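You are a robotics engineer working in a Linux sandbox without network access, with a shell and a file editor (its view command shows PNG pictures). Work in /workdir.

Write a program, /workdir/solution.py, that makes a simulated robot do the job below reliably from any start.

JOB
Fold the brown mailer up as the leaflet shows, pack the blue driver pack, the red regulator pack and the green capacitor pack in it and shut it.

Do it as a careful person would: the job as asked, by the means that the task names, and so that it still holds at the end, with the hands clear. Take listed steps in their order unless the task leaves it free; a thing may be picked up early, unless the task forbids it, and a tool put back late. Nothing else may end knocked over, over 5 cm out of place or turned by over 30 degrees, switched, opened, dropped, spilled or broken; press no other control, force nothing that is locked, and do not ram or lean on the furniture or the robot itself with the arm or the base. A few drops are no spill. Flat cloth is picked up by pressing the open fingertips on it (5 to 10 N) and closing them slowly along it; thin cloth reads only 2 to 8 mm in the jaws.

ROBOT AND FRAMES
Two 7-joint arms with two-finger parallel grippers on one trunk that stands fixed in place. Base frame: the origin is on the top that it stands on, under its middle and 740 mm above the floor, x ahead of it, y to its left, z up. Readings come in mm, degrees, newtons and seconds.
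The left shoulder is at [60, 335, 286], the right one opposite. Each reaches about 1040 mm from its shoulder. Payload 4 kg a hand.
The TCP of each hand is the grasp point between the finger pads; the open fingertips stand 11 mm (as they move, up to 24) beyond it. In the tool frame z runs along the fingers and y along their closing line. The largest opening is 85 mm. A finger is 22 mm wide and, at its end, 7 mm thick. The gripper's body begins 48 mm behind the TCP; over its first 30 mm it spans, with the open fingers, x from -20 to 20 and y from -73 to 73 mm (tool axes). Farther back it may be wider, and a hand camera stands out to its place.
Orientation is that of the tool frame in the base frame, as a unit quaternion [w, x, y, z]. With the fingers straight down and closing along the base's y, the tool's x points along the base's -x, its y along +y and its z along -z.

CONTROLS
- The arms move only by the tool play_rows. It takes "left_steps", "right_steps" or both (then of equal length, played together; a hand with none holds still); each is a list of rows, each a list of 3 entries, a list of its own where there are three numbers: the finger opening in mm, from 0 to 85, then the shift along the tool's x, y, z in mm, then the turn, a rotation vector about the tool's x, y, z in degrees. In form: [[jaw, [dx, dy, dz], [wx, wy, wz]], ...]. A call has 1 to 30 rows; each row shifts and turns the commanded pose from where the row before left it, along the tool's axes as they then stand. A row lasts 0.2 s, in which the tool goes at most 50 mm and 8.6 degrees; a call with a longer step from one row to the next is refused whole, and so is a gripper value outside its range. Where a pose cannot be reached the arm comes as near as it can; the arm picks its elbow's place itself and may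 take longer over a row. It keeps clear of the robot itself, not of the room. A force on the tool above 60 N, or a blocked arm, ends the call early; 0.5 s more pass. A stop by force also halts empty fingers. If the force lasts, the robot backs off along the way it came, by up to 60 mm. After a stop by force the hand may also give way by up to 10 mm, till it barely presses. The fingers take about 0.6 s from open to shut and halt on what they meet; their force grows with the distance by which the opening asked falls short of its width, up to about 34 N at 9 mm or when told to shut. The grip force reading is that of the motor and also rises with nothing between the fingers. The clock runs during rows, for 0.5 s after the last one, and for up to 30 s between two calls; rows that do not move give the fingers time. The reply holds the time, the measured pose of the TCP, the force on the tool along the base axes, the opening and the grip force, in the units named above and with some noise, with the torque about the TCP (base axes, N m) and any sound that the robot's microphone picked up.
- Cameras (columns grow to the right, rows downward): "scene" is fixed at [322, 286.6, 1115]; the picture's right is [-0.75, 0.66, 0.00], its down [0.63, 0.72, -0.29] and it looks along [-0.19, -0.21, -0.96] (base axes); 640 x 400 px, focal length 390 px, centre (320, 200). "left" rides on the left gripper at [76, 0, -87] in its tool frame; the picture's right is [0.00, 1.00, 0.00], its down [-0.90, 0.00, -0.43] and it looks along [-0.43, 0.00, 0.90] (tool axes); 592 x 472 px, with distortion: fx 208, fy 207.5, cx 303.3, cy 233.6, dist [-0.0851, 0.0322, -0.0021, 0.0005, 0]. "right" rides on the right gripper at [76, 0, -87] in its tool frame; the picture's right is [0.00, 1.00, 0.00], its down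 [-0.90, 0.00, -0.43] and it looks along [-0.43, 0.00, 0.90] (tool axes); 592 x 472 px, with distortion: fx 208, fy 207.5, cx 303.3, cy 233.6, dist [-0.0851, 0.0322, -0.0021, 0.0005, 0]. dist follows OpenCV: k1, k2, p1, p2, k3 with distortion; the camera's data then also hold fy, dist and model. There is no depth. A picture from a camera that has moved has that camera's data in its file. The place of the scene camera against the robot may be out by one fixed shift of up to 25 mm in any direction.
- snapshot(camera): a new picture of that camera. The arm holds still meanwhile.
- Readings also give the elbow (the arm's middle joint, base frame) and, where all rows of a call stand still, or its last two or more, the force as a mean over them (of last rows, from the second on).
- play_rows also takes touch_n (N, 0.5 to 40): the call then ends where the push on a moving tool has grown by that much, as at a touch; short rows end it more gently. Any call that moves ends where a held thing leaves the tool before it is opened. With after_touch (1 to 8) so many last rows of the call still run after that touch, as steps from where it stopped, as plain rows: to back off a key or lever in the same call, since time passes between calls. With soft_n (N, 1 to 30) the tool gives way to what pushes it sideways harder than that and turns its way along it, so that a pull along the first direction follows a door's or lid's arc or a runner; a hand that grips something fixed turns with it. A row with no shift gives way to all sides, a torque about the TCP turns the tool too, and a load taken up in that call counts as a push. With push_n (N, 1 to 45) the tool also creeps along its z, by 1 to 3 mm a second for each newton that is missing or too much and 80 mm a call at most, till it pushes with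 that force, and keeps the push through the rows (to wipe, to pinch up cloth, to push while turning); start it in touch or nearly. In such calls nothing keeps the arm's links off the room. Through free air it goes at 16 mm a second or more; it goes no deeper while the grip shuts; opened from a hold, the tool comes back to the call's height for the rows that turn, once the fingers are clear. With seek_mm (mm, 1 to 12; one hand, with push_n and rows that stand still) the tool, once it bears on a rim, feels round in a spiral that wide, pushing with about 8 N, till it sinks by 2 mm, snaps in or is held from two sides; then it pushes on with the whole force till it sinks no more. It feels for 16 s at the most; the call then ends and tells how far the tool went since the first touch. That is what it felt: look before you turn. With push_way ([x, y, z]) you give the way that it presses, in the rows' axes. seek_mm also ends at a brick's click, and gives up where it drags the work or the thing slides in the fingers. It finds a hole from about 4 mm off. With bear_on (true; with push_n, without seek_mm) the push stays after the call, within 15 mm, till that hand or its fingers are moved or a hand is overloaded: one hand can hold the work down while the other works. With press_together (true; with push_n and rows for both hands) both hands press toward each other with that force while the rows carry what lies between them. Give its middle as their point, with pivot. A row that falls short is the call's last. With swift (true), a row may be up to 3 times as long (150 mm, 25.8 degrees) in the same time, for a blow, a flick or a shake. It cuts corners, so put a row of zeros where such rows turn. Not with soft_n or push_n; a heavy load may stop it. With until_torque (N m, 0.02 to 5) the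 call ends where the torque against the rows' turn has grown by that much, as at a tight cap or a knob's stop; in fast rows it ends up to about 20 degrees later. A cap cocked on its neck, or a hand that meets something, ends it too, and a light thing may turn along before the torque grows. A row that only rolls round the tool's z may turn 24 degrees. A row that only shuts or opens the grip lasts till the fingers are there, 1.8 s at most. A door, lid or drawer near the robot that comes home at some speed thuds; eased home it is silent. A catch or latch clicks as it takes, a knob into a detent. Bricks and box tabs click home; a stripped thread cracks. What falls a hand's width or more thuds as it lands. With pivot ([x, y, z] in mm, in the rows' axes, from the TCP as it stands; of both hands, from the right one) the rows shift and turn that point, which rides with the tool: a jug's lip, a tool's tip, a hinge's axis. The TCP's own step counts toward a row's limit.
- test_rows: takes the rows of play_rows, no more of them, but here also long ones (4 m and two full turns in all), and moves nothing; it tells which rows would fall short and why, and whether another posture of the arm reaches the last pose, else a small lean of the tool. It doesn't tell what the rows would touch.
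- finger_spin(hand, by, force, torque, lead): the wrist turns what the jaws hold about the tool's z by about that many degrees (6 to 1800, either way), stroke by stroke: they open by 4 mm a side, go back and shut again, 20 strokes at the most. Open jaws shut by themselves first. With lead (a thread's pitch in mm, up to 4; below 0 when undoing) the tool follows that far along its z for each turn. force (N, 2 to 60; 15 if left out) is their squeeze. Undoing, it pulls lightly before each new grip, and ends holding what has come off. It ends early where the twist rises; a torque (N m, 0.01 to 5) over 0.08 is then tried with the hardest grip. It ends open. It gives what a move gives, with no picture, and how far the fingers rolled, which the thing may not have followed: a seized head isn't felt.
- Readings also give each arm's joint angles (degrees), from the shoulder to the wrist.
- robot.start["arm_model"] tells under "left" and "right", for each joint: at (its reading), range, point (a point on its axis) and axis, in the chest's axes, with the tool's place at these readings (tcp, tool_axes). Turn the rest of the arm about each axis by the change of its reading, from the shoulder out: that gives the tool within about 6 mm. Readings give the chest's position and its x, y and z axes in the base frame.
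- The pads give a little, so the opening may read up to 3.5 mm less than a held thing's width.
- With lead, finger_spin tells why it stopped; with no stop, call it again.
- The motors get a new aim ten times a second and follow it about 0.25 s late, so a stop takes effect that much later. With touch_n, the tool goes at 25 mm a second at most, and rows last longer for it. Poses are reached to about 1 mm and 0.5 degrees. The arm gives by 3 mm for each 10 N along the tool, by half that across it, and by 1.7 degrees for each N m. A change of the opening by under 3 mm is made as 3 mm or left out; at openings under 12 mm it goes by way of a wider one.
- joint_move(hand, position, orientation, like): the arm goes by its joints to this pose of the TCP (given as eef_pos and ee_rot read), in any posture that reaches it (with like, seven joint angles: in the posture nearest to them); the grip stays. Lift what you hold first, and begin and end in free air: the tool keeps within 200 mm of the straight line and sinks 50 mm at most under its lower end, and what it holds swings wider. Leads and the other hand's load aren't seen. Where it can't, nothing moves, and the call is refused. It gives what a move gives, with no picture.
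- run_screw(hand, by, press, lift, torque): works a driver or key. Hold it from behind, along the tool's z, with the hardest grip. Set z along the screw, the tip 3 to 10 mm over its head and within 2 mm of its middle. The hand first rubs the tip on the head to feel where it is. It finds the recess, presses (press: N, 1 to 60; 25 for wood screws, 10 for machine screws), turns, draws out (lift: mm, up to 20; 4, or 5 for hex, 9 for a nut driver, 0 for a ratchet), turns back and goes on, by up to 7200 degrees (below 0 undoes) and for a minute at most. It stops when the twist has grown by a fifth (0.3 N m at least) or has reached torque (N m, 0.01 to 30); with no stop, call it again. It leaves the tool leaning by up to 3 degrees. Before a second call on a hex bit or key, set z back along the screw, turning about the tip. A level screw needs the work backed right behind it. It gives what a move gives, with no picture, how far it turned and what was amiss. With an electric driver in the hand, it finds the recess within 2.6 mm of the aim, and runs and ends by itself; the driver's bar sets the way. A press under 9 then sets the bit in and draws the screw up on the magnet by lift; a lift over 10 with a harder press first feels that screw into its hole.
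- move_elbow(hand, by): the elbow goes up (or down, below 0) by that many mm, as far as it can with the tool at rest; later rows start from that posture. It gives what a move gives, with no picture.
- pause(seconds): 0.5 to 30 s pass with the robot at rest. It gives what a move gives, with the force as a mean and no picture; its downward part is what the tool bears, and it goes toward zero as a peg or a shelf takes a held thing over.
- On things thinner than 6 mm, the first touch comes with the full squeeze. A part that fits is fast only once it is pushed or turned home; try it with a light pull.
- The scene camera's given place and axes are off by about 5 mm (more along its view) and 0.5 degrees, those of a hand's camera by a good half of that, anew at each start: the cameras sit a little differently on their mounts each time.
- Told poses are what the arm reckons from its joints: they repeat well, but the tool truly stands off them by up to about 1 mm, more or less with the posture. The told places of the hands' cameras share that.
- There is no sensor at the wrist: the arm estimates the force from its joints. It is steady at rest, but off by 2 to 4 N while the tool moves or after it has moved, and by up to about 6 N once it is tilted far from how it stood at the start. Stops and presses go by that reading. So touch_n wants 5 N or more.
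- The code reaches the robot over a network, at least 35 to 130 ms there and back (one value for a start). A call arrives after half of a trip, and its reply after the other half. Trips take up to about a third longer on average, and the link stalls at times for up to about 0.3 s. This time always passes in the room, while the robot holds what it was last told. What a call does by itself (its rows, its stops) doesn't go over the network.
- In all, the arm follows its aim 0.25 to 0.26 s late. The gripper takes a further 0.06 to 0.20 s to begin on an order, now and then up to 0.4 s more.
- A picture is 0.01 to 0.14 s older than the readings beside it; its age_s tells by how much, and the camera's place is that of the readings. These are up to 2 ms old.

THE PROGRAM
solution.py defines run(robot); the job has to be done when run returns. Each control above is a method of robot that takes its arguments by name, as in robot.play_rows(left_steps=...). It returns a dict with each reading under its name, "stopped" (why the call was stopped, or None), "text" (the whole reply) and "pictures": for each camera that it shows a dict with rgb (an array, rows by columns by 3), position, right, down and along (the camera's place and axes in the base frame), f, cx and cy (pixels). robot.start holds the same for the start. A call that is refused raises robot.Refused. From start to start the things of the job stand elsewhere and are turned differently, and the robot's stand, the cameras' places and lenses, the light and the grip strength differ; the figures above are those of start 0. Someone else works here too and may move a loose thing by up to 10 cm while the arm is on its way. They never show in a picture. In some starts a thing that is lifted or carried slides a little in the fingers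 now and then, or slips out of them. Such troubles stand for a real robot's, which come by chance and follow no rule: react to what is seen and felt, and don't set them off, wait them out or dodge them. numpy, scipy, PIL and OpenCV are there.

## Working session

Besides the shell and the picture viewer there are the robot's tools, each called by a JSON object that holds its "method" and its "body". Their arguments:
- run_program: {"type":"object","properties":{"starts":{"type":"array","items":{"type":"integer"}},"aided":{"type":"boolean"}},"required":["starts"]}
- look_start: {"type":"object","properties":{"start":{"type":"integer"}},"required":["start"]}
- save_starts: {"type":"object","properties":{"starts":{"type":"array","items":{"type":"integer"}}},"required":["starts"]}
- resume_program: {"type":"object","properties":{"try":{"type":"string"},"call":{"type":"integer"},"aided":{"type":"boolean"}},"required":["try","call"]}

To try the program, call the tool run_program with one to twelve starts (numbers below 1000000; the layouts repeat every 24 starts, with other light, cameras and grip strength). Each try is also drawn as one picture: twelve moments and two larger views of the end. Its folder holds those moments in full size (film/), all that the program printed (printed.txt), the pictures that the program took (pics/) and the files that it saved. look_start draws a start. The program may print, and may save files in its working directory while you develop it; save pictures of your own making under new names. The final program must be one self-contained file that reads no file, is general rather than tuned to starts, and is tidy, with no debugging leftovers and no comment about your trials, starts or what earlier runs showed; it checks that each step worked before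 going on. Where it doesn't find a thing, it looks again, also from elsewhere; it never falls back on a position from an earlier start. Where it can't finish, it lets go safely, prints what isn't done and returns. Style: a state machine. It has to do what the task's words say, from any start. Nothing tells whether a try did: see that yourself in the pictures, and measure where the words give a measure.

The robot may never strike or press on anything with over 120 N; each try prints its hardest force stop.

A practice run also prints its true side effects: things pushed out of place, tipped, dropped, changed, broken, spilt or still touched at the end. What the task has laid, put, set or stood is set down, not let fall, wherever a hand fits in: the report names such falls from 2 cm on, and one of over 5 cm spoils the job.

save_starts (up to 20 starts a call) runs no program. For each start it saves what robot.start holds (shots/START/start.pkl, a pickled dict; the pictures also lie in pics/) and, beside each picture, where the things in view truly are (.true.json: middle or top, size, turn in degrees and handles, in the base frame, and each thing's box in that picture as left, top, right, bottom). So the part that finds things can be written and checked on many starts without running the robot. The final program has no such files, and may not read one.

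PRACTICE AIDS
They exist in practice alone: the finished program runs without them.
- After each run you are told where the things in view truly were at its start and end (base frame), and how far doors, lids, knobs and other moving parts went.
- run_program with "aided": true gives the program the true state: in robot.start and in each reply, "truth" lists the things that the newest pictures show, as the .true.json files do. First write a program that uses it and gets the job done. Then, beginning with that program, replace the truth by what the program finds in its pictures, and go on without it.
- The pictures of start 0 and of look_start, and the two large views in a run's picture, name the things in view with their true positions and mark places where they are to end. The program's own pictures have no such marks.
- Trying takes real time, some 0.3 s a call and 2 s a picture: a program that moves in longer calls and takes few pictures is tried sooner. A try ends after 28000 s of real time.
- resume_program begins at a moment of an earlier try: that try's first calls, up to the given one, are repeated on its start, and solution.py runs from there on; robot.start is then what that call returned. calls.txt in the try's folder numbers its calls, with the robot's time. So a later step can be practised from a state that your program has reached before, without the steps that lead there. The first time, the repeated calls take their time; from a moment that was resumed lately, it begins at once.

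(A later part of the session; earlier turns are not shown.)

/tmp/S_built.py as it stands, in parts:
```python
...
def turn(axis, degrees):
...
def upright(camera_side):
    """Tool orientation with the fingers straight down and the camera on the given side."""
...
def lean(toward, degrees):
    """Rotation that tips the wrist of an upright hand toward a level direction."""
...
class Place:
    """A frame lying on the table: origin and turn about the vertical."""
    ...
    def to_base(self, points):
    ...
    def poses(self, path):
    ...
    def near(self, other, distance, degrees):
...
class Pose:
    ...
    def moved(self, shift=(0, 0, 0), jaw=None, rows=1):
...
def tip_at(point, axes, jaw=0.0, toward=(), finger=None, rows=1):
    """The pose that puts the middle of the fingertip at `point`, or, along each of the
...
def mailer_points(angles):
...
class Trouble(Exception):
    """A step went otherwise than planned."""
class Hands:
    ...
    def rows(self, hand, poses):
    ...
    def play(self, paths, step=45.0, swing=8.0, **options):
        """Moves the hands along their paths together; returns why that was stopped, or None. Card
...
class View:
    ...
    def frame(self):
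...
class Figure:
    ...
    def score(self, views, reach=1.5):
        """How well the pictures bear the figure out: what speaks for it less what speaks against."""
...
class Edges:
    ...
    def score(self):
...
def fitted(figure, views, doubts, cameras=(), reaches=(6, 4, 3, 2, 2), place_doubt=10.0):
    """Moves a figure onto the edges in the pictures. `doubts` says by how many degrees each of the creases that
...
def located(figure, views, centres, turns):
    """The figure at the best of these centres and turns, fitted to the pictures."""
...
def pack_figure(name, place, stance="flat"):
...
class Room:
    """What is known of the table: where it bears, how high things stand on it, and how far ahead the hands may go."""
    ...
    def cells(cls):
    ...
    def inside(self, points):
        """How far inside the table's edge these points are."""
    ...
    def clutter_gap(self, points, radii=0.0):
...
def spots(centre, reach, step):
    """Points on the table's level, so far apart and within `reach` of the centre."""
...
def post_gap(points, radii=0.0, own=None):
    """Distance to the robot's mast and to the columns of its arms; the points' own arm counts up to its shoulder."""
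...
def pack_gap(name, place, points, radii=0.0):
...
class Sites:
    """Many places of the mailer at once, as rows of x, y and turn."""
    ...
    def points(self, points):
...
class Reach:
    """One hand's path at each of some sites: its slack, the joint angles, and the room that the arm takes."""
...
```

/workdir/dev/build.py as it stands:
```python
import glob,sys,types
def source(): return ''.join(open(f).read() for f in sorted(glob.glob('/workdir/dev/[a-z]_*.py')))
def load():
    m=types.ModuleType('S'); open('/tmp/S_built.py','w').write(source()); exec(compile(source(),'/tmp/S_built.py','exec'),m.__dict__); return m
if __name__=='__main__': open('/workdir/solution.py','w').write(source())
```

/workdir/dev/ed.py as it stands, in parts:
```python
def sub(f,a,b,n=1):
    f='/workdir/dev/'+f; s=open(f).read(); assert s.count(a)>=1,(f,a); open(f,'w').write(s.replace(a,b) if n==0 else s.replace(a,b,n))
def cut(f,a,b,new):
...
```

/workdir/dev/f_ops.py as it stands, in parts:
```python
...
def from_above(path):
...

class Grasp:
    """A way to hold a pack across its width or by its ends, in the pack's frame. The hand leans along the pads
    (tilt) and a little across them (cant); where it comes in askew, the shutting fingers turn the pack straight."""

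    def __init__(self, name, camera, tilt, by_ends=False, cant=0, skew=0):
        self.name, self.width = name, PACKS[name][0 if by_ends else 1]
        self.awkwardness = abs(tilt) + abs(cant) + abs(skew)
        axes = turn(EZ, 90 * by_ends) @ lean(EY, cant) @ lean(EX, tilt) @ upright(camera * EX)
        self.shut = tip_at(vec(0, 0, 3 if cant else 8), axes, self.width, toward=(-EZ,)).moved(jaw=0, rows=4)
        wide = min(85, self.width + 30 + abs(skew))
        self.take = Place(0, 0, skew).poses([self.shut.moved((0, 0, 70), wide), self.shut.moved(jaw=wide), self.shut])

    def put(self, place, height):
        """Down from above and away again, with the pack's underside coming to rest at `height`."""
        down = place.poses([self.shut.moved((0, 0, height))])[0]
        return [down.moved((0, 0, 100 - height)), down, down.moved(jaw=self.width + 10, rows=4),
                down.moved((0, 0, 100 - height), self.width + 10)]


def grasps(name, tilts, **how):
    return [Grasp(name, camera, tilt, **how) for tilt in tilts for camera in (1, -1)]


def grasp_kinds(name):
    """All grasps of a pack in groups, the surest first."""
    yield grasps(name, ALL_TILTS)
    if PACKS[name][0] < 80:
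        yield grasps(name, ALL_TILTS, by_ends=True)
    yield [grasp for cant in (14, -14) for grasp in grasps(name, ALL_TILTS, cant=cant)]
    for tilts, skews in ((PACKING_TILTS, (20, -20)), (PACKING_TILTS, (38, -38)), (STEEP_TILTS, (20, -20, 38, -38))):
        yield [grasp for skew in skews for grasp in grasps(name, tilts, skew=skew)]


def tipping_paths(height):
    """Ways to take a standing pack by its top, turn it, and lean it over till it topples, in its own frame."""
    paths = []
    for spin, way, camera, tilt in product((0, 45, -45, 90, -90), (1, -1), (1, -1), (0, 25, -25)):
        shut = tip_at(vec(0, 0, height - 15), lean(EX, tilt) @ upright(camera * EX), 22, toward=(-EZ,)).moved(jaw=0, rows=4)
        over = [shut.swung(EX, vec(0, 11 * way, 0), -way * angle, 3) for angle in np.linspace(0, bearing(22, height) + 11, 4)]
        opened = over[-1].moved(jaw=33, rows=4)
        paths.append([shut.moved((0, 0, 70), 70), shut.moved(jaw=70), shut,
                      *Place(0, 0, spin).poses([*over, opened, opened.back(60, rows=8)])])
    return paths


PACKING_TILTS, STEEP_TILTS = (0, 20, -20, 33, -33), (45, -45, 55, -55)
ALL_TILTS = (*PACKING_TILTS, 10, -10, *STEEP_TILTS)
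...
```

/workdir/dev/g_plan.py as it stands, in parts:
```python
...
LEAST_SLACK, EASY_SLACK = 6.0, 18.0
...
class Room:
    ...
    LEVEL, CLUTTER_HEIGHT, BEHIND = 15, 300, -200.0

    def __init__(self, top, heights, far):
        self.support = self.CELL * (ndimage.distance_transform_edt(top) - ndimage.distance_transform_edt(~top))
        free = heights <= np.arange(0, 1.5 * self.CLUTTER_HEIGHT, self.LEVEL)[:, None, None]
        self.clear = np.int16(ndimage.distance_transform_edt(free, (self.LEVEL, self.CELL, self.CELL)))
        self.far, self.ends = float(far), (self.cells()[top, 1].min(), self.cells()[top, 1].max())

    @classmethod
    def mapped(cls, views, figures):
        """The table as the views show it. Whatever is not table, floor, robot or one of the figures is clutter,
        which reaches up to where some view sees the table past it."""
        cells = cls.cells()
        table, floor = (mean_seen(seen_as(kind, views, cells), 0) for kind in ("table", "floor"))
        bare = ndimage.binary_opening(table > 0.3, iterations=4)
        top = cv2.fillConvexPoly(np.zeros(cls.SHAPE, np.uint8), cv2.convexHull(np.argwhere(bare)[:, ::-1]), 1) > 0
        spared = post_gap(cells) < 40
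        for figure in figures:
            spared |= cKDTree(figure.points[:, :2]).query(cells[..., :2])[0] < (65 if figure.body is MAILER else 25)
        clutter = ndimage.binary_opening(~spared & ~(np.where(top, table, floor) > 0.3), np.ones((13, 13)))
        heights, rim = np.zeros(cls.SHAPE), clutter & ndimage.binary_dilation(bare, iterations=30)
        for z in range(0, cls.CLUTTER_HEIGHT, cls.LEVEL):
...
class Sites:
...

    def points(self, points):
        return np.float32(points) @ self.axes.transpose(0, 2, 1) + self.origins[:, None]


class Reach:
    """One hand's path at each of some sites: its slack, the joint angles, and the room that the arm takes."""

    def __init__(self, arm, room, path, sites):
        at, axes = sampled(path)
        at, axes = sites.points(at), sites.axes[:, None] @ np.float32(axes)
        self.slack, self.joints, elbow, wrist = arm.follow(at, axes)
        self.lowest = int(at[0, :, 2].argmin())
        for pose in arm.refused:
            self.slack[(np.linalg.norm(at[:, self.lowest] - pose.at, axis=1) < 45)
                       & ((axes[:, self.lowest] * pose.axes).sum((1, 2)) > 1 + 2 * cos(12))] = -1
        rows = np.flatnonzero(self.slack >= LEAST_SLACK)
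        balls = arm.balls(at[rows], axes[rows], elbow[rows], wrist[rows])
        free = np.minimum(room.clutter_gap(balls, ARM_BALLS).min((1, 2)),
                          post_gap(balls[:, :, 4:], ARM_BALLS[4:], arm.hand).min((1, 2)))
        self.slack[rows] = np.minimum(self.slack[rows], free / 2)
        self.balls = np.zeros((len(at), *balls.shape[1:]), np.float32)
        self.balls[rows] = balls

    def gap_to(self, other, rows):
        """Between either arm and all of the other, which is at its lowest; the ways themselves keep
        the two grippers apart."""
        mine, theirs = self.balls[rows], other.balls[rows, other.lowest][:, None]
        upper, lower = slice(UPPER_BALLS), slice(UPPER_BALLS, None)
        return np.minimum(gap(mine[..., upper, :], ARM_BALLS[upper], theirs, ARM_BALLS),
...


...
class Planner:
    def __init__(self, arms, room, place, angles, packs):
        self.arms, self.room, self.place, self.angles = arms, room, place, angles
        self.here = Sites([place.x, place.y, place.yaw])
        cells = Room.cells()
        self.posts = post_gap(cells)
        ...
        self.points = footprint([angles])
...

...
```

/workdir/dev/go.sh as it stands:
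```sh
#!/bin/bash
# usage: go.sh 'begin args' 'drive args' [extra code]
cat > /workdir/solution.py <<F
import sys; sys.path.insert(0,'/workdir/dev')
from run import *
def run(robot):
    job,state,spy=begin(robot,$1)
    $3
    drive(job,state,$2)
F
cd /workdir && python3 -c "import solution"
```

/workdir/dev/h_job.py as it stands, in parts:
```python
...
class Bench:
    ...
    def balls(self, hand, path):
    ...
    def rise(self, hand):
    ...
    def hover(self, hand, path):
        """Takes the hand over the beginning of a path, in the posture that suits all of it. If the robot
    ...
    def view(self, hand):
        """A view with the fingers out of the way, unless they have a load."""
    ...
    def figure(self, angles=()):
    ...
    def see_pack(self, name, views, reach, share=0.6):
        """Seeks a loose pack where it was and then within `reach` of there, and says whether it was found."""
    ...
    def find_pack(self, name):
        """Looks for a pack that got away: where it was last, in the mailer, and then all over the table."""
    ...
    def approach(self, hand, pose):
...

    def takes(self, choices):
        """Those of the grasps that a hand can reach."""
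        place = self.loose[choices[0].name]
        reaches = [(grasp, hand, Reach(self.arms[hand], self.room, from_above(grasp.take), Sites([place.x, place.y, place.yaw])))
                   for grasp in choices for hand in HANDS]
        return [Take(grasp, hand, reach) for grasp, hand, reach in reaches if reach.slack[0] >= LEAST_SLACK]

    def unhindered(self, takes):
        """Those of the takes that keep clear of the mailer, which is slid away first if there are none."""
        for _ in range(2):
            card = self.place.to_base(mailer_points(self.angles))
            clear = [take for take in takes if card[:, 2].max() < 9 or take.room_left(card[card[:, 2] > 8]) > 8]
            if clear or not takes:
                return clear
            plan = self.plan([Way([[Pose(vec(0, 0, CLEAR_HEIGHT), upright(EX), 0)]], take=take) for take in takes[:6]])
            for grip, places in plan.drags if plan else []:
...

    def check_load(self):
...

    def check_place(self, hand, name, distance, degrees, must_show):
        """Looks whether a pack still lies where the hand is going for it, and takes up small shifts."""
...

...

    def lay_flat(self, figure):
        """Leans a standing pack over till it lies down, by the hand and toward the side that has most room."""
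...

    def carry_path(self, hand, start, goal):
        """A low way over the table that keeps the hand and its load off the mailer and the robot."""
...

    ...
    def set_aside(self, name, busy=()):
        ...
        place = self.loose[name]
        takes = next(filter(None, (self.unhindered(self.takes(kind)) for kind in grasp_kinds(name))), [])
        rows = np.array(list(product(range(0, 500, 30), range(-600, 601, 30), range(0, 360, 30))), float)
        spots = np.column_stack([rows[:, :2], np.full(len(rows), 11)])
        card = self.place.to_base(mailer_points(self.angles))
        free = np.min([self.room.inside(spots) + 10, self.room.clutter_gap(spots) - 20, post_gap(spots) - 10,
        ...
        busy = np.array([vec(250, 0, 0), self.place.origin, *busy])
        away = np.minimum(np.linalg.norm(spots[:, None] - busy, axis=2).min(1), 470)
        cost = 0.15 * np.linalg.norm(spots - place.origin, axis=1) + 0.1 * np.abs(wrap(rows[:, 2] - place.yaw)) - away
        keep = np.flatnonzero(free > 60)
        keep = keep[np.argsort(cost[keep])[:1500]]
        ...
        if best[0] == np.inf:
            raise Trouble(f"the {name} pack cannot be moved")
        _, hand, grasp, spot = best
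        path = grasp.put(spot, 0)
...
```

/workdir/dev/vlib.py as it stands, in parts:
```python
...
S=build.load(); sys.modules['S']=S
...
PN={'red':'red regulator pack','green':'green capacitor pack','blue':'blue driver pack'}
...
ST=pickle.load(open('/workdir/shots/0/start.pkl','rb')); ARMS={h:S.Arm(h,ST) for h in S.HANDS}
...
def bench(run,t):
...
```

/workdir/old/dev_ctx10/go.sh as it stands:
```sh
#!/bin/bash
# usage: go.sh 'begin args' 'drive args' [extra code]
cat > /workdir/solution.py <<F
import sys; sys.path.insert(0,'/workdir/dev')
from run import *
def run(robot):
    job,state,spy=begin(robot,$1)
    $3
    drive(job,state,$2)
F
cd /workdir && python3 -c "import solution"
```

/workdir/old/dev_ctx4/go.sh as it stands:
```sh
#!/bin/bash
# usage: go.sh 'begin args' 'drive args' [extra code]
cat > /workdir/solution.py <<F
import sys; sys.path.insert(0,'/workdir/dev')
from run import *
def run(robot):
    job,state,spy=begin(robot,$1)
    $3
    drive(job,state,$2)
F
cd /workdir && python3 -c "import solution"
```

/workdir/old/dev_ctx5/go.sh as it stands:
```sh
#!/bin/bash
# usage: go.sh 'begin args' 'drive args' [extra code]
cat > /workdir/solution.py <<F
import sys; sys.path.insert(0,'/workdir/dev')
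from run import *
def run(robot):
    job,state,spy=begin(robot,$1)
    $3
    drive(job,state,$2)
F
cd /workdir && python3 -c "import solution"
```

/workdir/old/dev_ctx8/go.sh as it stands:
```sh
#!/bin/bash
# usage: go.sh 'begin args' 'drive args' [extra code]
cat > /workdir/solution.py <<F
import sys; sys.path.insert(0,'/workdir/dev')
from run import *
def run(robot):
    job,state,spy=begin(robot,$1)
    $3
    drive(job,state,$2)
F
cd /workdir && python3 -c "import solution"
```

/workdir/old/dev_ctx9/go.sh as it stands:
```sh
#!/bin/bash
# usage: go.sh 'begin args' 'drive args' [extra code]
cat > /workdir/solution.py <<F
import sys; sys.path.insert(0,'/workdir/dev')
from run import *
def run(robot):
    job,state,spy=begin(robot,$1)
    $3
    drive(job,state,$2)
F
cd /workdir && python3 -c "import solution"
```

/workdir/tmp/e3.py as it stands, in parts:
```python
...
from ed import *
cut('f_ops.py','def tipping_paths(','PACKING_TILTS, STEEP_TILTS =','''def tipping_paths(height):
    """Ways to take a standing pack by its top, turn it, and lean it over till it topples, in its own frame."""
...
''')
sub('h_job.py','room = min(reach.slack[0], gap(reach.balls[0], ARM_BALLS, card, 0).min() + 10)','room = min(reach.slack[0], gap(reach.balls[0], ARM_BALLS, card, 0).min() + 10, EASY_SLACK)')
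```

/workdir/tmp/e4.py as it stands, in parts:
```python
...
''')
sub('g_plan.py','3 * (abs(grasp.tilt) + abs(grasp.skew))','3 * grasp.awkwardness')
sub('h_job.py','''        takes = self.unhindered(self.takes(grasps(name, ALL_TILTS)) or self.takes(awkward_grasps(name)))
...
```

```bash
cd /workdir; cp -r dev old/dev_ctx11; cat > tmp/e1.py <<'E'
import sys; sys.path.insert(0,'/workdir/dev')
from ed import *
cut('h_job.py','    def check_place(self, hand, name, distance','    def lay_flat(self','''    def check_place(self, hand, name):
        """Looks whether a pack still lies where the hand is going for it, and takes up small shifts."""
        planned, must_show, self.just_found = self.loose[name], name != self.just_found, None
        if not self.see_pack(name, [self.view(hand)], 130) and must_show or not self.loose[name].near(planned, 25, 20):
            raise Trouble(f"the {name} pack is not where it was")

    def check_between(self, hand, name):
        """From this close a pack shows poorly, so it has to be plainly elsewhere to count as moved."""
        views, planned = [self.view(hand)], self.loose[name]
        there = fitted(pack_figure(name, planned), views, {}, reaches=(4, 3, 2), place_doubt=2.0)
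        best = located(there, views, spots(planned.origin, 70, 10), range(0, 180, 12))
        if best.score(views, 2.0) > there.score(views, 2.0) + 10 and not best.place.near(planned, 12, 360):
            raise Trouble(f"the {name} pack is not between the fingers")

    def pick(self, hand, grasp):
        """Comes down round a pack by feel, with a look before that and another before the fingers shut."""
        name, self.fetching = grasp.name, (hand, grasp)
        above, around, shut = grasp.take
        self.hover(hand, self.loose[name].poses(grasp.take))
        self.approach(hand, self.loose[name].poses([above.moved((0, 0, 40))])[0])
        self.check_place(hand, name)
        place = self.loose[name]
        self.hands.go(hand, place.poses([above, around.moved((0, 0, 27))]), 25)
        if self.hands.play({hand: place.poses([around])}, 3, touch_n=6):
            raise Trouble(f"a finger came down on the {name} pack")
        self.check_between(hand, name)
        self.hands.go(hand, place.poses([shut]))
        self.check_load()
        self.hands.laden = True

''')
cut('h_job.py','    def lay_flat(self','    def carry_path(self','''    def roomiest(self, paths, place):
        """Of these paths at a pack's place, the one that a hand has most room for, and that hand; or None."""
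        card = self.place.to_base(mailer_points(self.angles))
        best = (LEAST_SLACK, None)
        for hand, path in product(HANDS, paths):
            reach = Reach(self.arms[hand], self.room, from_above(path), Sites([place.x, place.y, place.yaw]))
            room = min(reach.slack[0], EASY_SLACK)
            if room > best[0]:
                room = min(room, gap(reach.balls[0], ARM_BALLS, card, 0).min() + 10)
                best = max(best, (room, (hand, place.poses(path))), key=lambda choice: choice[0])
        return best[1]

    def lay_flat(self, figure):
        """Leans a standing pack over till it lies down."""
        choice = self.roomiest(tipping_paths(figure.points[:, 2].max()), figure.place)
        if choice is None:
            raise Trouble("a standing pack cannot be laid flat")
        hand, path = choice
        self.hover(hand, path)
        self.hands.go(hand, path, 20)
        self.rise(hand)

    def room_for(self, name, points):
        """How much room a pack would have at each of these points of the table."""
        card = self.place.to_base(mailer_points(self.angles))
        return np.min([self.room.inside(points) + 10, self.room.clutter_gap(points) - 20, post_gap(points) - 10,
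                       cKDTree(card[:, :2]).query(points[:, :2])[0] - 20,
                       *[pack_gap(other, at, points) - 40 for other, at in self.loose.items() if other != name]], 0)

    def shove(self, name):
        """Pushes a pack that no grasp can get at toward the open table, and looks where it has got to."""
        place = self.loose[name]
        frames = [Place(place.x, place.y, place.yaw + 90 * quarter) for quarter in range(4)]
        ends = np.array([frame.to_base((SHOVE, 0, 11)) for frame in frames])
        room = self.room_for(name, ends)
        for quarter in np.argsort(-np.minimum(room, 60) - post_gap(ends) - ends[:, 0] / 2):
            choice = room[quarter] > 10 and self.roomiest(shoving_paths(PACKS[name][quarter % 2] / 2), frames[quarter])
            if choice:
                hand, (above, behind, *push) = choice
                self.fetching = (hand, Grasp(name, 1, 0))
                self.hover(*choice)
                self.hands.go(hand, [above, behind.moved((0, 0, 27))], 25)
                if self.hands.play({hand: [behind]}, 3, touch_n=6):
                    raise Trouble(f"a finger came down on the {name} pack")
                self.hands.go(hand, push, 8)
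                self.loose[name] = Place(*ends[quarter, :2], place.yaw)
                self.find_pack(name)
                self.fetching = None
                return
        raise Trouble(f"the {name} pack cannot be moved")

''')
sub('h_job.py','''        card = self.place.to_base(mailer_points(self.angles))
        free = np.min([self.room.inside(spots) + 10, self.room.clutter_gap(spots) - 20, post_gap(spots) - 10,
                       np.linalg.norm(spots[:, None, :2] - card[:, :2], axis=2).min(1) - 20,
                       *[pack_gap(other, at, spots) - 40 for other, at in self.loose.items() if other != name]], 0)
''','')
sub('h_job.py','''        spots = np.column_stack([rows[:, :2], np.full(len(rows), 11)])
''','''        points = np.column_stack([rows[:, :2], np.full(len(rows), 11)])
''')
sub('h_job.py','np.linalg.norm(spots[:, None] - busy, axis=2)','np.linalg.norm(points[:, None] - busy, axis=2)')
sub('h_job.py','np.linalg.norm(spots - place.origin, axis=1)','np.linalg.norm(points - place.origin, axis=1)')
sub('h_job.py','keep = np.flatnonzero(free > 60)','keep = np.flatnonzero(self.room_for(name, points) > 60)')
sub('h_job.py','''            raise Trouble(f"the {name} pack cannot be moved")
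        _, hand, grasp, spot = best''','''            return self.shove(name)
        _, hand, grasp, spot = best''')
sub('f_ops.py','''    return [Grasp(name, camera, tilt, **how) for tilt in tilts for camera in (1, -1)]''','''    return [Grasp(name, camera, tilt, **how) for tilt in tilts for camera in (1, -1) if camera * tilt <= CAMERA_UNDER]''')
sub('f_ops.py','''PACKING_TILTS, STEEP_TILTS =''','''def shoving_paths(half):
    """Ways to push a pack, which reaches so far back from its middle, along its frame's x with shut fingers."""
    paths = []
    for tilt, toward, roll in product((15, 30, 42, 55), range(0, 360, 30), (0, 135, 180, 225)):
        if roll or tilt <= CAMERA_UNDER:
            axes = lean(vec(cos(toward), sin(toward), 0), tilt) @ upright((cos(toward + roll), sin(toward + roll)))
            back = 8 + 18 * max(cos(toward), 0) * sin(tilt) / cos(tilt)
            behind = tip_at(vec(-half - back, 0, 4), axes, toward=(-EZ, EX))
            paths.append([behind.moved((0, 0, 60)), behind, behind.moved((SHOVE + 8) * EX), behind.moved(SHOVE * EX)])
    return paths


SHOVE, CAMERA_UNDER = 70.0, 45
PACKING_TILTS, STEEP_TILTS =''')
E
dev/py tmp/e1.py; cat dev/ed.py
cat > tmp/cover.py <<'E'
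import sys; sys.path.insert(0,'/workdir/dev')
from vlib import *
j=bench('063_start184',100); print(j.place,j.loose)
rng=np.random.default_rng(1); n=0; res=[]
def test(name,p):
    j.loose={name:p}
    if any(j.takes(k) for k in S.grasp_kinds(name)): return 'grasp'
    frames=[S.Place(p.x,p.y,p.yaw+90*q) for q in range(4)]
    ends=np.array([f.to_base((S.SHOVE,0,11)) for f in frames]); room=j.room_for(name,ends)
    for q in np.argsort(-np.minimum(room,60)-S.post_gap(ends)-ends[:,0]/2):
        c=room[q]>10 and j.roomiest(S.shoving_paths(S.PACKS[name][q%2]/2),frames[q])
        if c: return (c[0],np.round(c[1][1].axes[:,2],2),S.Place(*ends[q,:2],p.yaw))
    return 'STUCK',room
t=time.time(); print(test('red',S.Place(-15,268,171)),time.time()-t)
for i in range(60):
    name=list(S.PACKS)[i%3]
    while 1:
        p=S.Place(rng.uniform(-60,150),rng.uniform(-450,450),rng.uniform(0,180))
        pts=S.pack_figure(name,p).points
        if S.post_gap(pts).min()>3 and j.room.clutter_gap(pts).min()>10: break
    out=[]; q=p
    for k in range(3):
        r=test(name,q); 
        if r=='grasp' or r[0]=='STUCK': out.append(r); break
        out.append(r[0][0]+str(r[2])); q=r[2]
    if out!=['grasp']: print(name,p,*out,flush=True)
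E
timeout 550 dev/py tmp/cover.py
```

```text
def sub(f,a,b,n=1):
    f='/workdir/dev/'+f; s=open(f).read(); assert s.count(a)>=1,(f,a); open(f,'w').write(s.replace(a,b) if n==0 else s.replace(a,b,n))
def cut(f,a,b,new):
    f='/workdir/dev/'+f; s=open(f).read(); i=s.index(a); j=s.index(b,i) if b else len(s); open(f,'w').write(s[:i]+new+s[j:])
(265.7, 9.4, 83.7 deg) {'red': (-13.7, 269.9, -9.8 deg), 'green': (8.7, -229.5, 41.2 deg), 'blue': (220.5, -318.0, -19.9 deg)}
('STUCK', array([90.9, 58.3, 11.2,  2.4])) 1.5601489543914795
blue (-28.9, 287.7, 123.0 deg) ('STUCK', array([ 66.1,  92.4,  51.1, -31.5]))
red (-19.8, -376.6, 153.9 deg) ('STUCK', array([ -5. ,  20. ,  17.2, -10.3]))
green (-25.5, -112.4, 57.0 deg) ('STUCK', array([-15. ,  36. ,  30. ,  19.6]))
red (-37.0, -267.1, 51.1 deg) ('STUCK', array([ 66.8,   0. ,   0. , -15.5]))
green (42.6, -258.5, 23.9 deg) ('STUCK', array([ 48.2,  66.5,  30.2, -48.7]))
red (-20.6, -96.8, 41.7 deg) ('STUCK', array([-10.8,  10.9,  25. ,  19.5]))
red (4.9, -94.0, 169.4 deg) ('STUCK', array([ 33. ,  48.6, -11.8, -29.1]))
blue (15.6, 127.4, 68.6 deg) ('STUCK', array([11.8, 26.2, -2.6, -1.1]))
red (43.7, 424.4, 51.4 deg) ('STUCK', array([55. , 78. , 10. ,  1.6]))
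blue (33.8, -115.3, 85.9 deg) r(-36.0, -110.3, 85.9 deg) ('STUCK', array([-16.4,   1. ,  55. , -14.7]))
red (-33.2, -249.7, 101.2 deg) ('STUCK', array([ 50. , -13. ,  18.5,  35. ]))
green (-52.9, -281.9, 121.4 deg) ('STUCK', array([  0. , -20. ,  15.2,  37.9]))
red (-50.3, -292.6, 34.5 deg) ('STUCK', array([ 31.3,   0. , -20. ,  11.5]))
blue (-35.2, -125.8, 16.8 deg) ('STUCK', array([-12.4,  10.5,   0. ,  76.8]))
red (21.0, -432.1, 14.7 deg) ('STUCK', array([27.1,  4.4, 25. , 55. ]))
green (-32.2, -101.9, 61.1 deg) ('STUCK', array([-19.3,  34. ,  30. ,   6. ]))
```

```bash
cd /workdir; cat > tmp/lay.py <<'E'
import sys,json; sys.path.insert(0,'/workdir/dev')
from vlib import *
for i in range(24):
    T={}
    for f in glob.glob(f'shots/{i}/pics/*.true.json')+glob.glob(f'shots/{i}/*.true.json'):
        d=json.load(open(f)); d=d if isinstance(d,list) else d.get('things',d)
        for t in d: T[t['name']]=t
    print(i,*['%s(%d,%d,%d)g%d'%(n[0],*T[k]['centre'][:2],T[k]['yaw'],S.post_gap(np.array(T[k]['centre'],float))) for n,k in {**PN,'m':'brown mailer'}.items() if k in T])
E
dev/py tmp/lay.py; grep -h "pick\|survey" runs/063_start184/log.txt | head; ls runs | tail -30 | tr '\n' ' '
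```

```text
0 r(234,477,129)g175 g(15,-207,-74)g78 b(194,-206,-6)g130 m(181,98,71)g155
1 r(333,-305,-164)g222 g(239,219,-104)g158 b(270,323,-20)g158 m(133,-49,-87)g91
2 r(179,-416,180)g94 g(214,363,48)g105 b(55,206,1)g72 m(151,-6,-104)g101
3 g(145,-556,-153)g189 b(231,-439,179)g150 m(280,-150,123)g232
4 r(228,41,120)g181 g(306,679,46)g374 b(46,730,-81)g348 m(197,367,-100)g89
5 r(173,149,-174)g161 g(278,-595,-70)g291 b(115,-560,48)g184 m(340,-168,80)g271
6 r(159,314,70)g48 g(211,-464,47)g149 b(262,-316,-36)g150 m(214,-44,60)g168
7 r(166,235,-24)g90 g(183,-492,-156)g151 b(230,-384,-45)g126 m(212,-130,59)g198
8 r(184,428,153)g106 g(287,-204,-93)g207 b(40,-153,-53)g108 m(237,100,80)g207
9 r(214,319,-162)g102 g(188,-354,-173)g78 b(269,-309,-85)g158 m(163,-75,55)g129
10 r(260,390,-81)g156 g(70,-165,145)g113 b(188,-295,-60)g80 m(180,61,97)g140
11 r(211,110,-47)g187 g(168,-468,17)g123 b(101,-596,-9)g217 m(339,-232,74)g243
12 r(204,362,-163)g95 g(71,-169,85)g109 b(211,-263,-22)g113 m(240,62,73)g197
13 r(199,391,-12)g99 g(117,-184,-64)g104 b(291,-188,175)g219 m(209,103,82)g183
14 r(60,197,-151)g81 g(27,-234,12)g49 b(238,-349,-61)g127 m(224,-24,94)g175
15 r(290,200,14)g212 g(230,-424,29)g142 b(369,-366,-146)g259 m(326,-115,73)g290
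16 g(7,-230,42)g61 b(219,-319,160)g107 m(265,9,84)g215
17 r(369,340,-89)g257 g(194,-334,-9)g82 b(242,-440,-122)g160 m(248,-1,77)g198
18 r(191,392,-125)g92 g(379,-121,168)g329 b(236,-225,-169)g152 m(230,90,103)g196
19 r(243,395,67)g142 g(238,-211,79)g162 b(333,-301,-167)g222 m(199,78,63)g163
20 r(256,312,97)g144 g(50,-224,136)g54 b(185,-341,27)g73 m(271,-34,83)g223
21 r(165,248,165)g81 g(208,-432,-167)g127 b(325,-407,-167)g223 m(169,-119,70)g156
22 r(70,150,-1)g115 b(212,-385,-114)g109 m(196,-93,76)g166
23 r(197,326,137)g85 g(163,-273,62)g65 b(277,-274,52)g172 m(212,46,124)g166
  0.0 == survey  |265,9,2 y84 t0| 
   survey (+0.8 +0.3 -0.4) red(+0.5 +1.3 +0.3) green(+1.1 +0.4 -0.2) blue(+0.7 +0.6 +0.8) far 695.0
   pick 70 red left awk 71 w 46.0 (+82.5 -45.7 -0.7) > (+2.5 -2.4 -1.2) w85.1
055_start144 055_start145 055_start147 055_start148 055_start149 055_start150 055_start151 055_start166 056_start168 056_start169 056_start170 056_start172 056_start173 056_start176 056_start177 056_start190 057_start169 058_start170 059_start170 060_start170 061_start169 062_start169 063_start178 063_start179 063_start180 063_start181 063_start182 063_start183 063_start184 063_start185 
```

```bash
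cd /workdir; cat > tmp/why.py <<'E'
import sys; sys.path.insert(0,'/workdir/dev')
from vlib import *
j=bench('063_start184',100)
card=j.place.to_base(S.mailer_points(j.angles))
def why(name,p):
    print(name,p); j.loose={name:p}
    for q in range(4):
        f=S.Place(p.x,p.y,p.yaw+90*q); end=f.to_base((70,0,11)); R=[]
        for h in S.HANDS:
            for path in S.shoving_paths(S.PACKS[name][q%2]/2):
                sl,jo,b=j.balls(h,f.poses(S.from_above(path)))
                pg=S.post_gap(b[:,4:],S.ARM_BALLS[4:],h); cg=j.room.clutter_gap(b,S.ARM_BALLS)
                R.append((sl,pg.min(),cg.min(),S.gap(b,S.ARM_BALLS,card,0).min()+10,h[0],np.unravel_index(pg.argmin(),pg.shape)[1]+4,np.round(f.axes@path[0].axes[:,2],1)))
        R.sort(key=lambda r:-min(r[0]*2,r[1],r[2],r[3]*2))
        print('  ',q,end[:2],'room%.0f'%j.room_for(name,end[None])[0],*['[j%.0f p%.0f c%.0f k%.0f %s b%d %s]'%r for r in R[:2]])
for a in (('red',(-15,268,171)),('blue',(-28.9,287.7,123)),('green',(42.6,-258.5,23.9)),('red',(-37,-267,51)),('red',(43.7,424.4,51.4)),('red',(4.9,-94,169.4)),('green',(-25.5,-112.4,57))): why(a[0],S.Place(*a[1]))
m=j.room.clear[0]; im=np.uint8(np.clip(m,0,255)); im=np.dstack([im,im,np.uint8(j.room.support>0)*120]); cv2.imwrite('tmp/a.png',cv2.resize(im[::-1,::-1],None,fx=2,fy=2))
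E
timeout 550 dev/py tmp/why.py
```

```text
red (-15.0, 268.0, 171.0 deg)
   0 [-84.1 279. ] room91 [j-1 p1 c75 k61 l b4 [ 0.1  0.5 -0.9]] [j-2 p-0 c80 k53 l b15 [ 0.1  0.5 -0.9]]
   1 [-26.  198.9] room58 [j7 p-9 c-9 k73 l b13 [ 0.4  0.5 -0.7]] [j-7 p-12 c-0 k69 l b13 [ 0.3  0.4 -0.9]]
   2 [ 54.1 257. ] room11 [j-0 p11 c53 k61 l b4 [ 0.1  0.5 -0.9]] [j0 p-4 c32 k89 l b14 [ 0.1  0.5 -0.9]]
   3 [ -4.  337.1] room2 [j-3 p7 c6 k76 l b11 [ 0.3  0.4 -0.9]] [j-4 p-3 c6 k65 l b13 [ 0.3  0.4 -0.9]]
blue (-28.9, 287.7, 123.0 deg)
   0 [-67.  346.4] room66 [j23 p12 c8 k39 l b12 [ 0.3  0.6 -0.7]] [j23 p6 c10 k64 l b14 [ 0.3  0.6 -0.7]]
   1 [-87.6 249.6] room92 [j6 p-18 c-1 k73 l b15 [ 0.3  0.6 -0.7]] [j2 p-18 c-1 k91 l b14 [ 0.3  0.6 -0.7]]
   2 [  9.2 229. ] room51 [j-4 p6 c5 k107 l b13 [ 0.2  0.4 -0.9]] [j-10 p-13 c36 k141 r b15 [ 0.1 -0.2 -1. ]]
   3 [ 29.8 325.8] room-32 [j10 p0 c-13 k72 l b11 [ 0.3  0.6 -0.7]] [j7 p-9 c-13 k92 l b13 [ 0.3  0.6 -0.7]]
green (42.6, -258.5, 23.9 deg)
   0 [ 106.6 -230.1] room48 [j-0 p3 c0 k65 r b4 [ 0.2 -0.5 -0.9]] [j-0 p-7 c-5 k96 r b15 [ 0.2 -0.5 -0.9]]
   1 [  14.2 -194.5] room67 [j-11 p-26 c-18 k52 r b16 [-0.7 -0.3 -0.6]] [j9 p-27 c101 k48 r b15 [-0.7 -0.3 -0.6]]
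   2 [ -21.4 -286.9] room30 [j-1 p-0 c20 k60 r b4 [ 0.2 -0.5 -0.9]] [j-1 p-3 c25 k68 r b14 [ 0.2 -0.5 -0.9]]
   3 [  71.  -322.5] room-49 [j15 p-21 c18 k47 r b17 [-0.5 -0.7 -0.6]] [j23 p-22 c95 k27 r b17 [-0.5 -0.7 -0.6]]
red (-37.0, -267.0, 51.0 deg)
   0 [   7.1 -212.6] room67 [j-10 p5 c-4 k70 r b15 [-0.5 -0.6 -0.6]] [j-13 p4 c-30 k74 r b4 [-0.1 -0.5 -0.9]]
   1 [ -91.4 -222.9] room0 [j4 p-27 c30 k58 r b15 [-0.5 -0.6 -0.6]] [j-16 p-24 c-10 k81 r b14 [-0.1 -0.5 -0.9]]
   2 [ -81.1 -321.4] room0 [j10 p5 c34 k30 r b15 [-0.5 -0.6 -0.6]] [j2 p-6 c35 k44 r b15 [-0.5 -0.6 -0.6]]
   3 [  17.4 -311.1] room-15 [j12 p-18 c21 k63 r b15 [-0.5 -0.6 -0.6]] [j-6 p-23 c1 k90 r b15 [-0.4 -0.5 -0.7]]
red (43.7, 424.4, 51.4 deg)
   0 [ 87.4 479.1] room55 [j-2 p2 c4 k217 l b11 [ 0.4 -0.3 -0.9]] [j-2 p-2 c1 k214 l b15 [ 0.4 -0.3 -0.9]]
   1 [-11.  468.1] room78 [j14 p-0 c-9 k151 l b15 [-0.8 -0.3 -0.6]] [j6 p-8 c-11 k158 l b14 [-0.6 -0.2 -0.7]]
   2 [  0.  369.7] room10 [j-1 p12 c0 k233 l b11 [ 0.4 -0.3 -0.9]] [j-5 p1 c-10 k237 l b13 [ 0.4 -0.3 -0.9]]
   3 [ 98.4 380.7] room2 [j8 p-6 c-20 k226 l b15 [ 0.5 -0.4 -0.7]] [j3 p-19 c-20 k227 l b13 [ 0.5 -0.4 -0.7]]
red (4.9, -94.0, 169.4 deg)
   0 [-63.9 -81.1] room33 [j1 p-3 c99 k19 r b15 [-0.7  0.1 -0.7]] [j-2 p2 c99 k18 r b14 [-0.8  0.2 -0.6]]
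   1 [  -8.  -162.8] room49 [j22 p-11 c113 k17 l b14 [-0.8  0.2 -0.6]] [j-2 p-11 c113 k17 r b14 [-0.8  0.2 -0.6]]
   2 [  73.7 -106.9] room-12 [j9 p-21 c50 k18 r b15 [-0.2 -0.1 -1. ]] [j24 p-22 c2 k19 r b14 [ 0.2 -0.2 -1. ]]
   3 [ 17.8 -25.2] room-29 [j22 p-9 c111 k17 l b14 [-0.8  0.2 -0.6]] [j-3 p-9 c111 k17 r b14 [-0.8  0.2 -0.6]]
green (-25.5, -112.4, 57.0 deg)
   0 [ 12.6 -53.7] room-15 [j-11 p-20 c36 k37 r b14 [-0.6 -0.3 -0.7]] [j-8 p-23 c28 k43 r b11 [-0.4 -0.2 -0.9]]
   1 [-84.2 -74.3] room36 [j7 p0 c-2 k38 r b15 [ 0.2 -0.1 -1. ]] [j12 p-9 c-5 k38 r b14 [ 0.2 -0.1 -1. ]]
   2 [ -63.6 -171.1] room30 [j22 p-17 c78 k19 l b14 [-0.8  0.  -0.6]] [j-2 p-17 c78 k19 r b14 [-0.8  0.  -0.6]]
   3 [  33.2 -150.5] room20 [j9 p0 c-7 k39 r b15 [ 0.2 -0.1 -1. ]] [j12 p-9 c-5 k38 r b14 [ 0.2 -0.1 -1. ]]
```

```bash
cd /workdir; cat > tmp/cover2.py <<'E'
import sys; sys.path.insert(0,'/workdir/dev')
from vlib import *
from itertools import product
print(np.round(ST['arm_model']['left']['range']).tolist())
rng=np.random.default_rng(1)
tot=[]
for run,names in (('056_start168','g'),('056_start170','b'),('056_start176','b'),('063_start178','g'),('063_start180','g'),('063_start182','rg'),('063_start184','rg'),('056_start190','r')):
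    fs=sorted(glob.glob(f'runs/{run}/state_*.pkl'))
    j=next(b for b in (bench(run,float(f.split('_')[-1][:-4])) for f in fs) if len(b.loose)==3)
    top=j.room.support>0; back=S.Room.cells()[top,0].min()
    card=j.place.to_base(S.mailer_points(j.angles)); tree=S.cKDTree(card[:,:2])
    for name in [n for n in S.PACKS if n[0] in names]:
        p0=j.loose[name]; rows=[]
        while len(rows)<150:
            a,d=rng.uniform(0,360),rng.uniform(50,100); p=S.Place(p0.x+d*S.cos(a),p0.y+d*S.sin(a),p0.yaw)
            pts=S.pack_figure(name,p).points
            if S.post_gap(pts).min()>8 and j.room.clutter_gap(pts).min()>10 and tree.query(pts[:,:2])[0].min()>8 and j.room.inside(pts).min()>5: rows.append((p.x,p.y,p.yaw))
        sites=S.Sites(rows); G=[g for k in S.grasp_kinds(name) for g in k]
        def best(paths): return np.max([S.Reach(j.arms[h],j.room,S.from_above(pa),sites).slack for pa in paths for h in S.HANDS],0)
        off=S.PACKS[name][0]/2-13
        ends=[[q.moved((s*off,0,0),rows=q.rows) for q in g.take] for g in G if g.width<60 for s in(1,-1)]
        S.Room.BEHIND=-200; a=best([g.take for g in G]); b=np.maximum(a,best(ends))
        S.Room.BEHIND=min(back,-200); c=best([g.take for g in G]); d=np.maximum(c,best(ends))
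        r=[(a>=6).mean(),(b>=6).mean(),(c>=6).mean(),(d>=6).mean()]; tot.append(r)
        print(run[-3:],name,p0,'back',back,np.array(r)*100,flush=True)
print(np.mean(tot,0)*100)
E
timeout 570 dev/py tmp/cover2.py
```

```text
[[-175.0, 175.0], [-126.0, 126.0], [-175.0, 175.0], [2.0, 145.0], [-175.0, 175.0], [-117.0, 117.0], [-175.0, 175.0]]
168 green (14.5, -207.9, -73.8 deg) back -300.0 [50.  52.7 50.  52.7]
170 blue (55.8, 206.9, 2.4 deg) back -60.0 [90. 96. 90. 96.]
176 blue (40.8, -152.3, -52.4 deg) back -300.0 [70.7 80.  70.7 80. ]
178 green (69.2, -166.0, -34.7 deg) back -300.0 [90.7 93.3 90.7 93.3]
180 green (71.1, -167.2, 85.5 deg) back -290.0 [95.3 99.3 95.3 99.3]
182 red (58.1, 196.9, 29.2 deg) back -295.0 [100. 100. 100. 100.]
182 green (26.4, -235.1, 12.7 deg) back -295.0 [100. 100. 100. 100.]
184 red (67.5, 222.3, -9.7 deg) back -300.0 [ 91.3  94.7 100.  100. ]
184 green (8.1, -229.6, 41.8 deg) back -300.0 [75.3 80.7 75.3 80.7]
190 red (70.0, 150.2, -1.0 deg) back -300.0 [ 99.3 100.   99.3 100. ]
[86.3 89.7 87.1 90.2]
```

```bash
cd /workdir; cat > tmp/e2.py <<'E'
import sys; sys.path.insert(0,'/workdir/dev')
from ed import *
sub('g_plan.py','''    """One hand's path at each of some sites: its slack, the joint angles, and the room that the arm takes."""

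    def __init__(self, arm, room, path, sites):''','''    """One hand's path at each of some sites: its slack, the joint angles, and the room that the arm takes.
    `leeway` gives up that much of the usual margin."""

    def __init__(self, arm, room, path, sites, leeway=0.0):''')
sub('g_plan.py','''        self.lowest = int(at[0, :, 2].argmin())
''','''        self.slack, self.lowest = self.slack + leeway, int(at[0, :, 2].argmin())
''')
sub('g_plan.py','np.minimum(self.slack[rows], free / 2)','np.minimum(self.slack[rows], free / 2 + leeway)')
E
dev/py tmp/e2.py
cat > tmp/cover2.py <<'E'
import sys; sys.path.insert(0,'/workdir/dev')
from vlib import *
from itertools import product
rng=np.random.default_rng(1)
tot=[]
for run,names in (('056_start168','g'),('056_start170','b'),('056_start176','b'),('063_start178','g'),('063_start180','g'),('063_start184','rg')):
    fs=sorted(glob.glob(f'runs/{run}/state_*.pkl'))
    j=next(b for b in (bench(run,float(f.split('_')[-1][:-4])) for f in fs) if len(b.loose)==3)
    card=j.place.to_base(S.mailer_points(j.angles)); tree=S.cKDTree(card[:,:2])
    for name in [n for n in S.PACKS if n[0] in names]:
        p0=j.loose[name]; rows=[]
        while len(rows)<150:
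            a,d=rng.uniform(0,360),rng.uniform(50,100); p=S.Place(p0.x+d*S.cos(a),p0.y+d*S.sin(a),p0.yaw)
            pts=S.pack_figure(name,p).points
            if S.post_gap(pts).min()>8 and j.room.clutter_gap(pts).min()>10 and tree.query(pts[:,:2])[0].min()>8 and j.room.inside(pts).min()>5: rows.append((p.x,p.y,p.yaw))
        sites=S.Sites(rows); G=[g for k in S.grasp_kinds(name) for g in k]
        def best(paths,l=0,sites=sites): return np.max([S.Reach(j.arms[h],j.room,S.from_above(pa),sites,l).slack for pa in paths for h in S.HANDS],0)
        off=S.PACKS[name][0]/2-13
        ends=[[q.moved((s*off,0,0),rows=q.rows) for q in g.take] for g in G if g.width<60 for s in(1,-1)]
        T=[g.take for g in G]
        a=best(T); b=best(T,5); c=np.maximum(b,best(ends,5))
        sh=np.zeros(len(rows),bool)
        for q in range(4):
            st=S.Sites(np.array(rows)+(0,0,90*q)); e=st.points([(70,0,0)])[:,0]
            es=S.Sites(np.column_stack([e[:,:2],np.array(rows)[:,2]]))
            ok=(best(S.shoving_paths(S.PACKS[name][q%2]/2),5,st)>=6)&(S.post_gap(e)>20)&(best(T,5,es)>=6)
            sh|=ok
        r=[(a>=6).mean(),(b>=6).mean(),(c>=6).mean(),((b>=6)|sh).mean(),((c>=6)|sh).mean()]; tot.append(r)
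        print(run[-3:],name,p0,np.array(r)*100,flush=True)
        print('    ',np.int32(np.array(rows)[~((c>=6)|sh)][:8,:2]).tolist())
print(np.mean(tot,0)*100)
E
timeout 570 dev/py tmp/cover2.py
```

```text
168 green (14.5, -207.9, -73.8 deg) [50.  82.  91.3 86.  91.3]
     [[-82, -215], [-84, -198], [-58, -270], [-72, -213], [-64, -255], [-64, -262], [-74, -211], [-71, -230]]
170 blue (55.8, 206.9, 2.4 deg) [ 90. 100. 100. 100. 100.]
     []
176 blue (40.8, -152.3, -52.4 deg) [70.7 87.3 98.  94.  99.3]
     [[-9, -237]]
178 green (69.2, -166.0, -34.7 deg) [ 90.7 100.  100.  100.  100. ]
     []
180 green (71.1, -167.2, 85.5 deg) [ 95.3 100.  100.  100.  100. ]
     []
184 red (67.5, 222.3, -9.7 deg) [ 89.3  98.  100.  100.  100. ]
     []
184 green (8.1, -229.6, 41.8 deg) [79.3 86.7 89.3 86.7 89.3]
     [[-28, -279], [-32, -309], [-6, -282], [-19, -290], [-49, -296], [-8, -286], [-1, -279], [-6, -286]]
[80.8 93.4 97.  95.2 97.1]
```

```bash
cd /workdir; cat > tmp/e3.py <<'E'
import sys; sys.path.insert(0,'/workdir/dev')
from ed import *
cut('h_job.py','    def shove(self, name):','    def carry_path(self','')
cut('h_job.py','    def roomiest(self','    def room_for(self','''    def lay_flat(self, figure):
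        """Leans a standing pack over till it lies down, by the hand and toward the side that has most room."""
        card = self.place.to_base(mailer_points(self.angles))
        place, best = figure.place, (LEAST_SLACK, None, None)
        for hand, path in product(HANDS, tipping_paths(figure.points[:, 2].max())):
            reach = Reach(self.arms[hand], self.room, from_above(path), Sites([place.x, place.y, place.yaw]))
            room = min(reach.slack[0], gap(reach.balls[0], ARM_BALLS, card, 0).min() + 10, EASY_SLACK)
            if room > best[0]:
                best = (room, hand, place.poses(path))
        _, hand, path = best
        if hand is None:
            raise Trouble("a standing pack cannot be laid flat")
        self.hover(hand, path)
        self.hands.go(hand, path, 20)
        self.rise(hand)

''')
sub('h_job.py','''            return self.shove(name)
''','''            raise Trouble(f"the {name} pack cannot be moved")
''')
cut('f_ops.py','def shoving_paths(half):','PACKING_TILTS, STEEP_TILTS =','CAMERA_UNDER = 45\n')
cut('f_ops.py','class Grasp:','    def put(self','''class Grasp:
    """A way to hold a pack across its width or by its ends, in the pack's frame and so far `off` its middle. The hand
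    leans along the pads (tilt) and a little across them (cant); where it comes in askew, the shutting fingers turn
    the pack straight."""

    def __init__(self, name, camera, tilt, by_ends=False, cant=0, skew=0, off=0):
        self.name, self.width = name, PACKS[name][0 if by_ends else 1]
        self.awkwardness = abs(tilt) + abs(cant) + abs(skew)
        axes = turn(EZ, 90 * by_ends) @ lean(EY, cant) @ lean(EX, tilt) @ upright(camera * EX)
        shut = tip_at(vec(0, 0, 3 if cant else 8), axes, self.width, toward=(-EZ,)).moved(jaw=0, rows=4)
        wide = min(85, self.width + 30 + abs(skew))
        self.take = Place(off, 0, skew).poses([shut.moved((0, 0, 70), wide), shut.moved(jaw=wide), shut])
        self.shut = shut.moved(off * EX, rows=4)

''')
cut('f_ops.py','def grasp_kinds(name):','def tipping_paths','''def grasp_kinds(name):
    """All grasps of a pack in groups, the surest first."""
    end = PACKS[name][0] / 2 - 15
    for offs in ((0,), (end, -end)):
        yield [grasp for off in offs for grasp in grasps(name, ALL_TILTS, off=off)]
        if PACKS[name][0] < 80 and offs == (0,):
            yield grasps(name, ALL_TILTS, by_ends=True)
        yield [grasp for off, cant in product(offs, (14, -14)) for grasp in grasps(name, ALL_TILTS, cant=cant, off=off)]
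        for tilts, skews in ((PACKING_TILTS, (20, -20)), (PACKING_TILTS, (38, -38)), (STEEP_TILTS, (20, -20, 38, -38))):
            yield [grasp for off, skew in product(offs, skews) for grasp in grasps(name, tilts, skew=skew, off=off)]


''')
sub('h_job.py','''    def takes(self, choices):
        """Those of the grasps that a hand can reach."""
        place = self.loose[choices[0].name]
        reaches = [(grasp, hand, Reach(self.arms[hand], self.room, from_above(grasp.take), Sites([place.x, place.y, place.yaw])))
                   for grasp in choices for hand in HANDS]
''','''    def takes(self, choices, leeway=0.0):
        """Those of the grasps that a hand can reach."""
        site = Sites.at(self.loose[choices[0].name])
        reaches = [(grasp, hand, Reach(self.arms[hand], self.room, from_above(grasp.take), site, leeway))
                   for grasp in choices for hand in HANDS]
''')
sub('h_job.py','from_above(path), Sites([place.x, place.y, place.yaw]))','from_above(path), Sites.at(place))')
sub('g_plan.py','self.here = Sites([place.x, place.y, place.yaw])','self.here = Sites.at(place)')
sub('g_plan.py','''    def points(self, points):
        return np.float32(points) @''','''    @classmethod
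    def at(cls, place):
        return cls([place.x, place.y, place.yaw])

    def points(self, points):
        return np.float32(points) @''')
sub('h_job.py','''        takes = next(filter(None, (self.unhindered(self.takes(kind)) for kind in grasp_kinds(name))), [])
''','''        kinds = (self.unhindered(self.takes(kind, leeway)) for leeway in (0, 3, 5) for kind in grasp_kinds(name))
        takes = next(filter(None, kinds), [])
''')
E
dev/py tmp/e3.py; cat > tmp/t1.py <<'E'
import sys; sys.path.insert(0,'/workdir/dev')
from vlib import *
j=bench('063_start184',100); t=time.time()
for l in(0,3,5):
    for i,k in enumerate(S.grasp_kinds('red')):
        T=j.takes(k,l)
        if T: print(l,i,[(x.hand,x.grasp.awkwardness,round(x.cost)) for x in T],time.time()-t)
E
dev/py tmp/t1.py; grep -n "" runs/063_start184/calls.txt | sed -n '30,60p' | cut -c1-100; ls runs/063_start184/state*
```

```text
3 1 [('left', 33, 359)] 1.1789593696594238
5 1 [('left', 33, 309)] 2.2426793575286865
30:30 43.2 s play_rows
31:31 43.3 s snapshot
32:32 45.5 s play_rows
33:33 45.6 s snapshot
34:34 47.8 s play_rows
35:35 47.9 s snapshot
36:36 63.5 s joint_move
37:37 63.6 s test_rows
38:38 65.6 s play_rows
39:39 65.7 s snapshot
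40:40 67.1 s play_rows
41:41 69.5 s play_rows
42:42 69.6 s snapshot
43:43 73.1 s play_rows
44:44 75.2 s joint_move
45:45 78.4 s joint_move
46:46 78.5 s snapshot
47:47 78.6 s snapshot
48:48 86.0 s joint_move
49:49 88.7 s joint_move
50:50 88.8 s snapshot
51:51 88.9 s snapshot
52:52 92.4 s joint_move
53:53 99.7 s joint_move
54:54 99.8 s snapshot
55:55 99.9 s snapshot
56:56 101.3 s joint_move
57:57 102.1 s joint_move
58:58 102.2 s snapshot
59:59 102.3 s snapshot
60:60 103.8 s joint_move
runs/063_start184/state_0000.0.pkl
runs/063_start184/state_0047.8.pkl
runs/063_start184/state_0069.5.pkl
runs/063_start184/state_0088.7.pkl
runs/063_start184/state_0099.7.pkl
runs/063_start184/state_0102.1.pkl
runs/063_start184/state_0104.6.pkl
runs/063_start184/state_0107.0.pkl
runs/063_start184/state_0109.5.pkl
```

```bash
cd /workdir; dev/go.sh "resume='063_start184'" "until='front_wall'"
```

```text
(no output)
```

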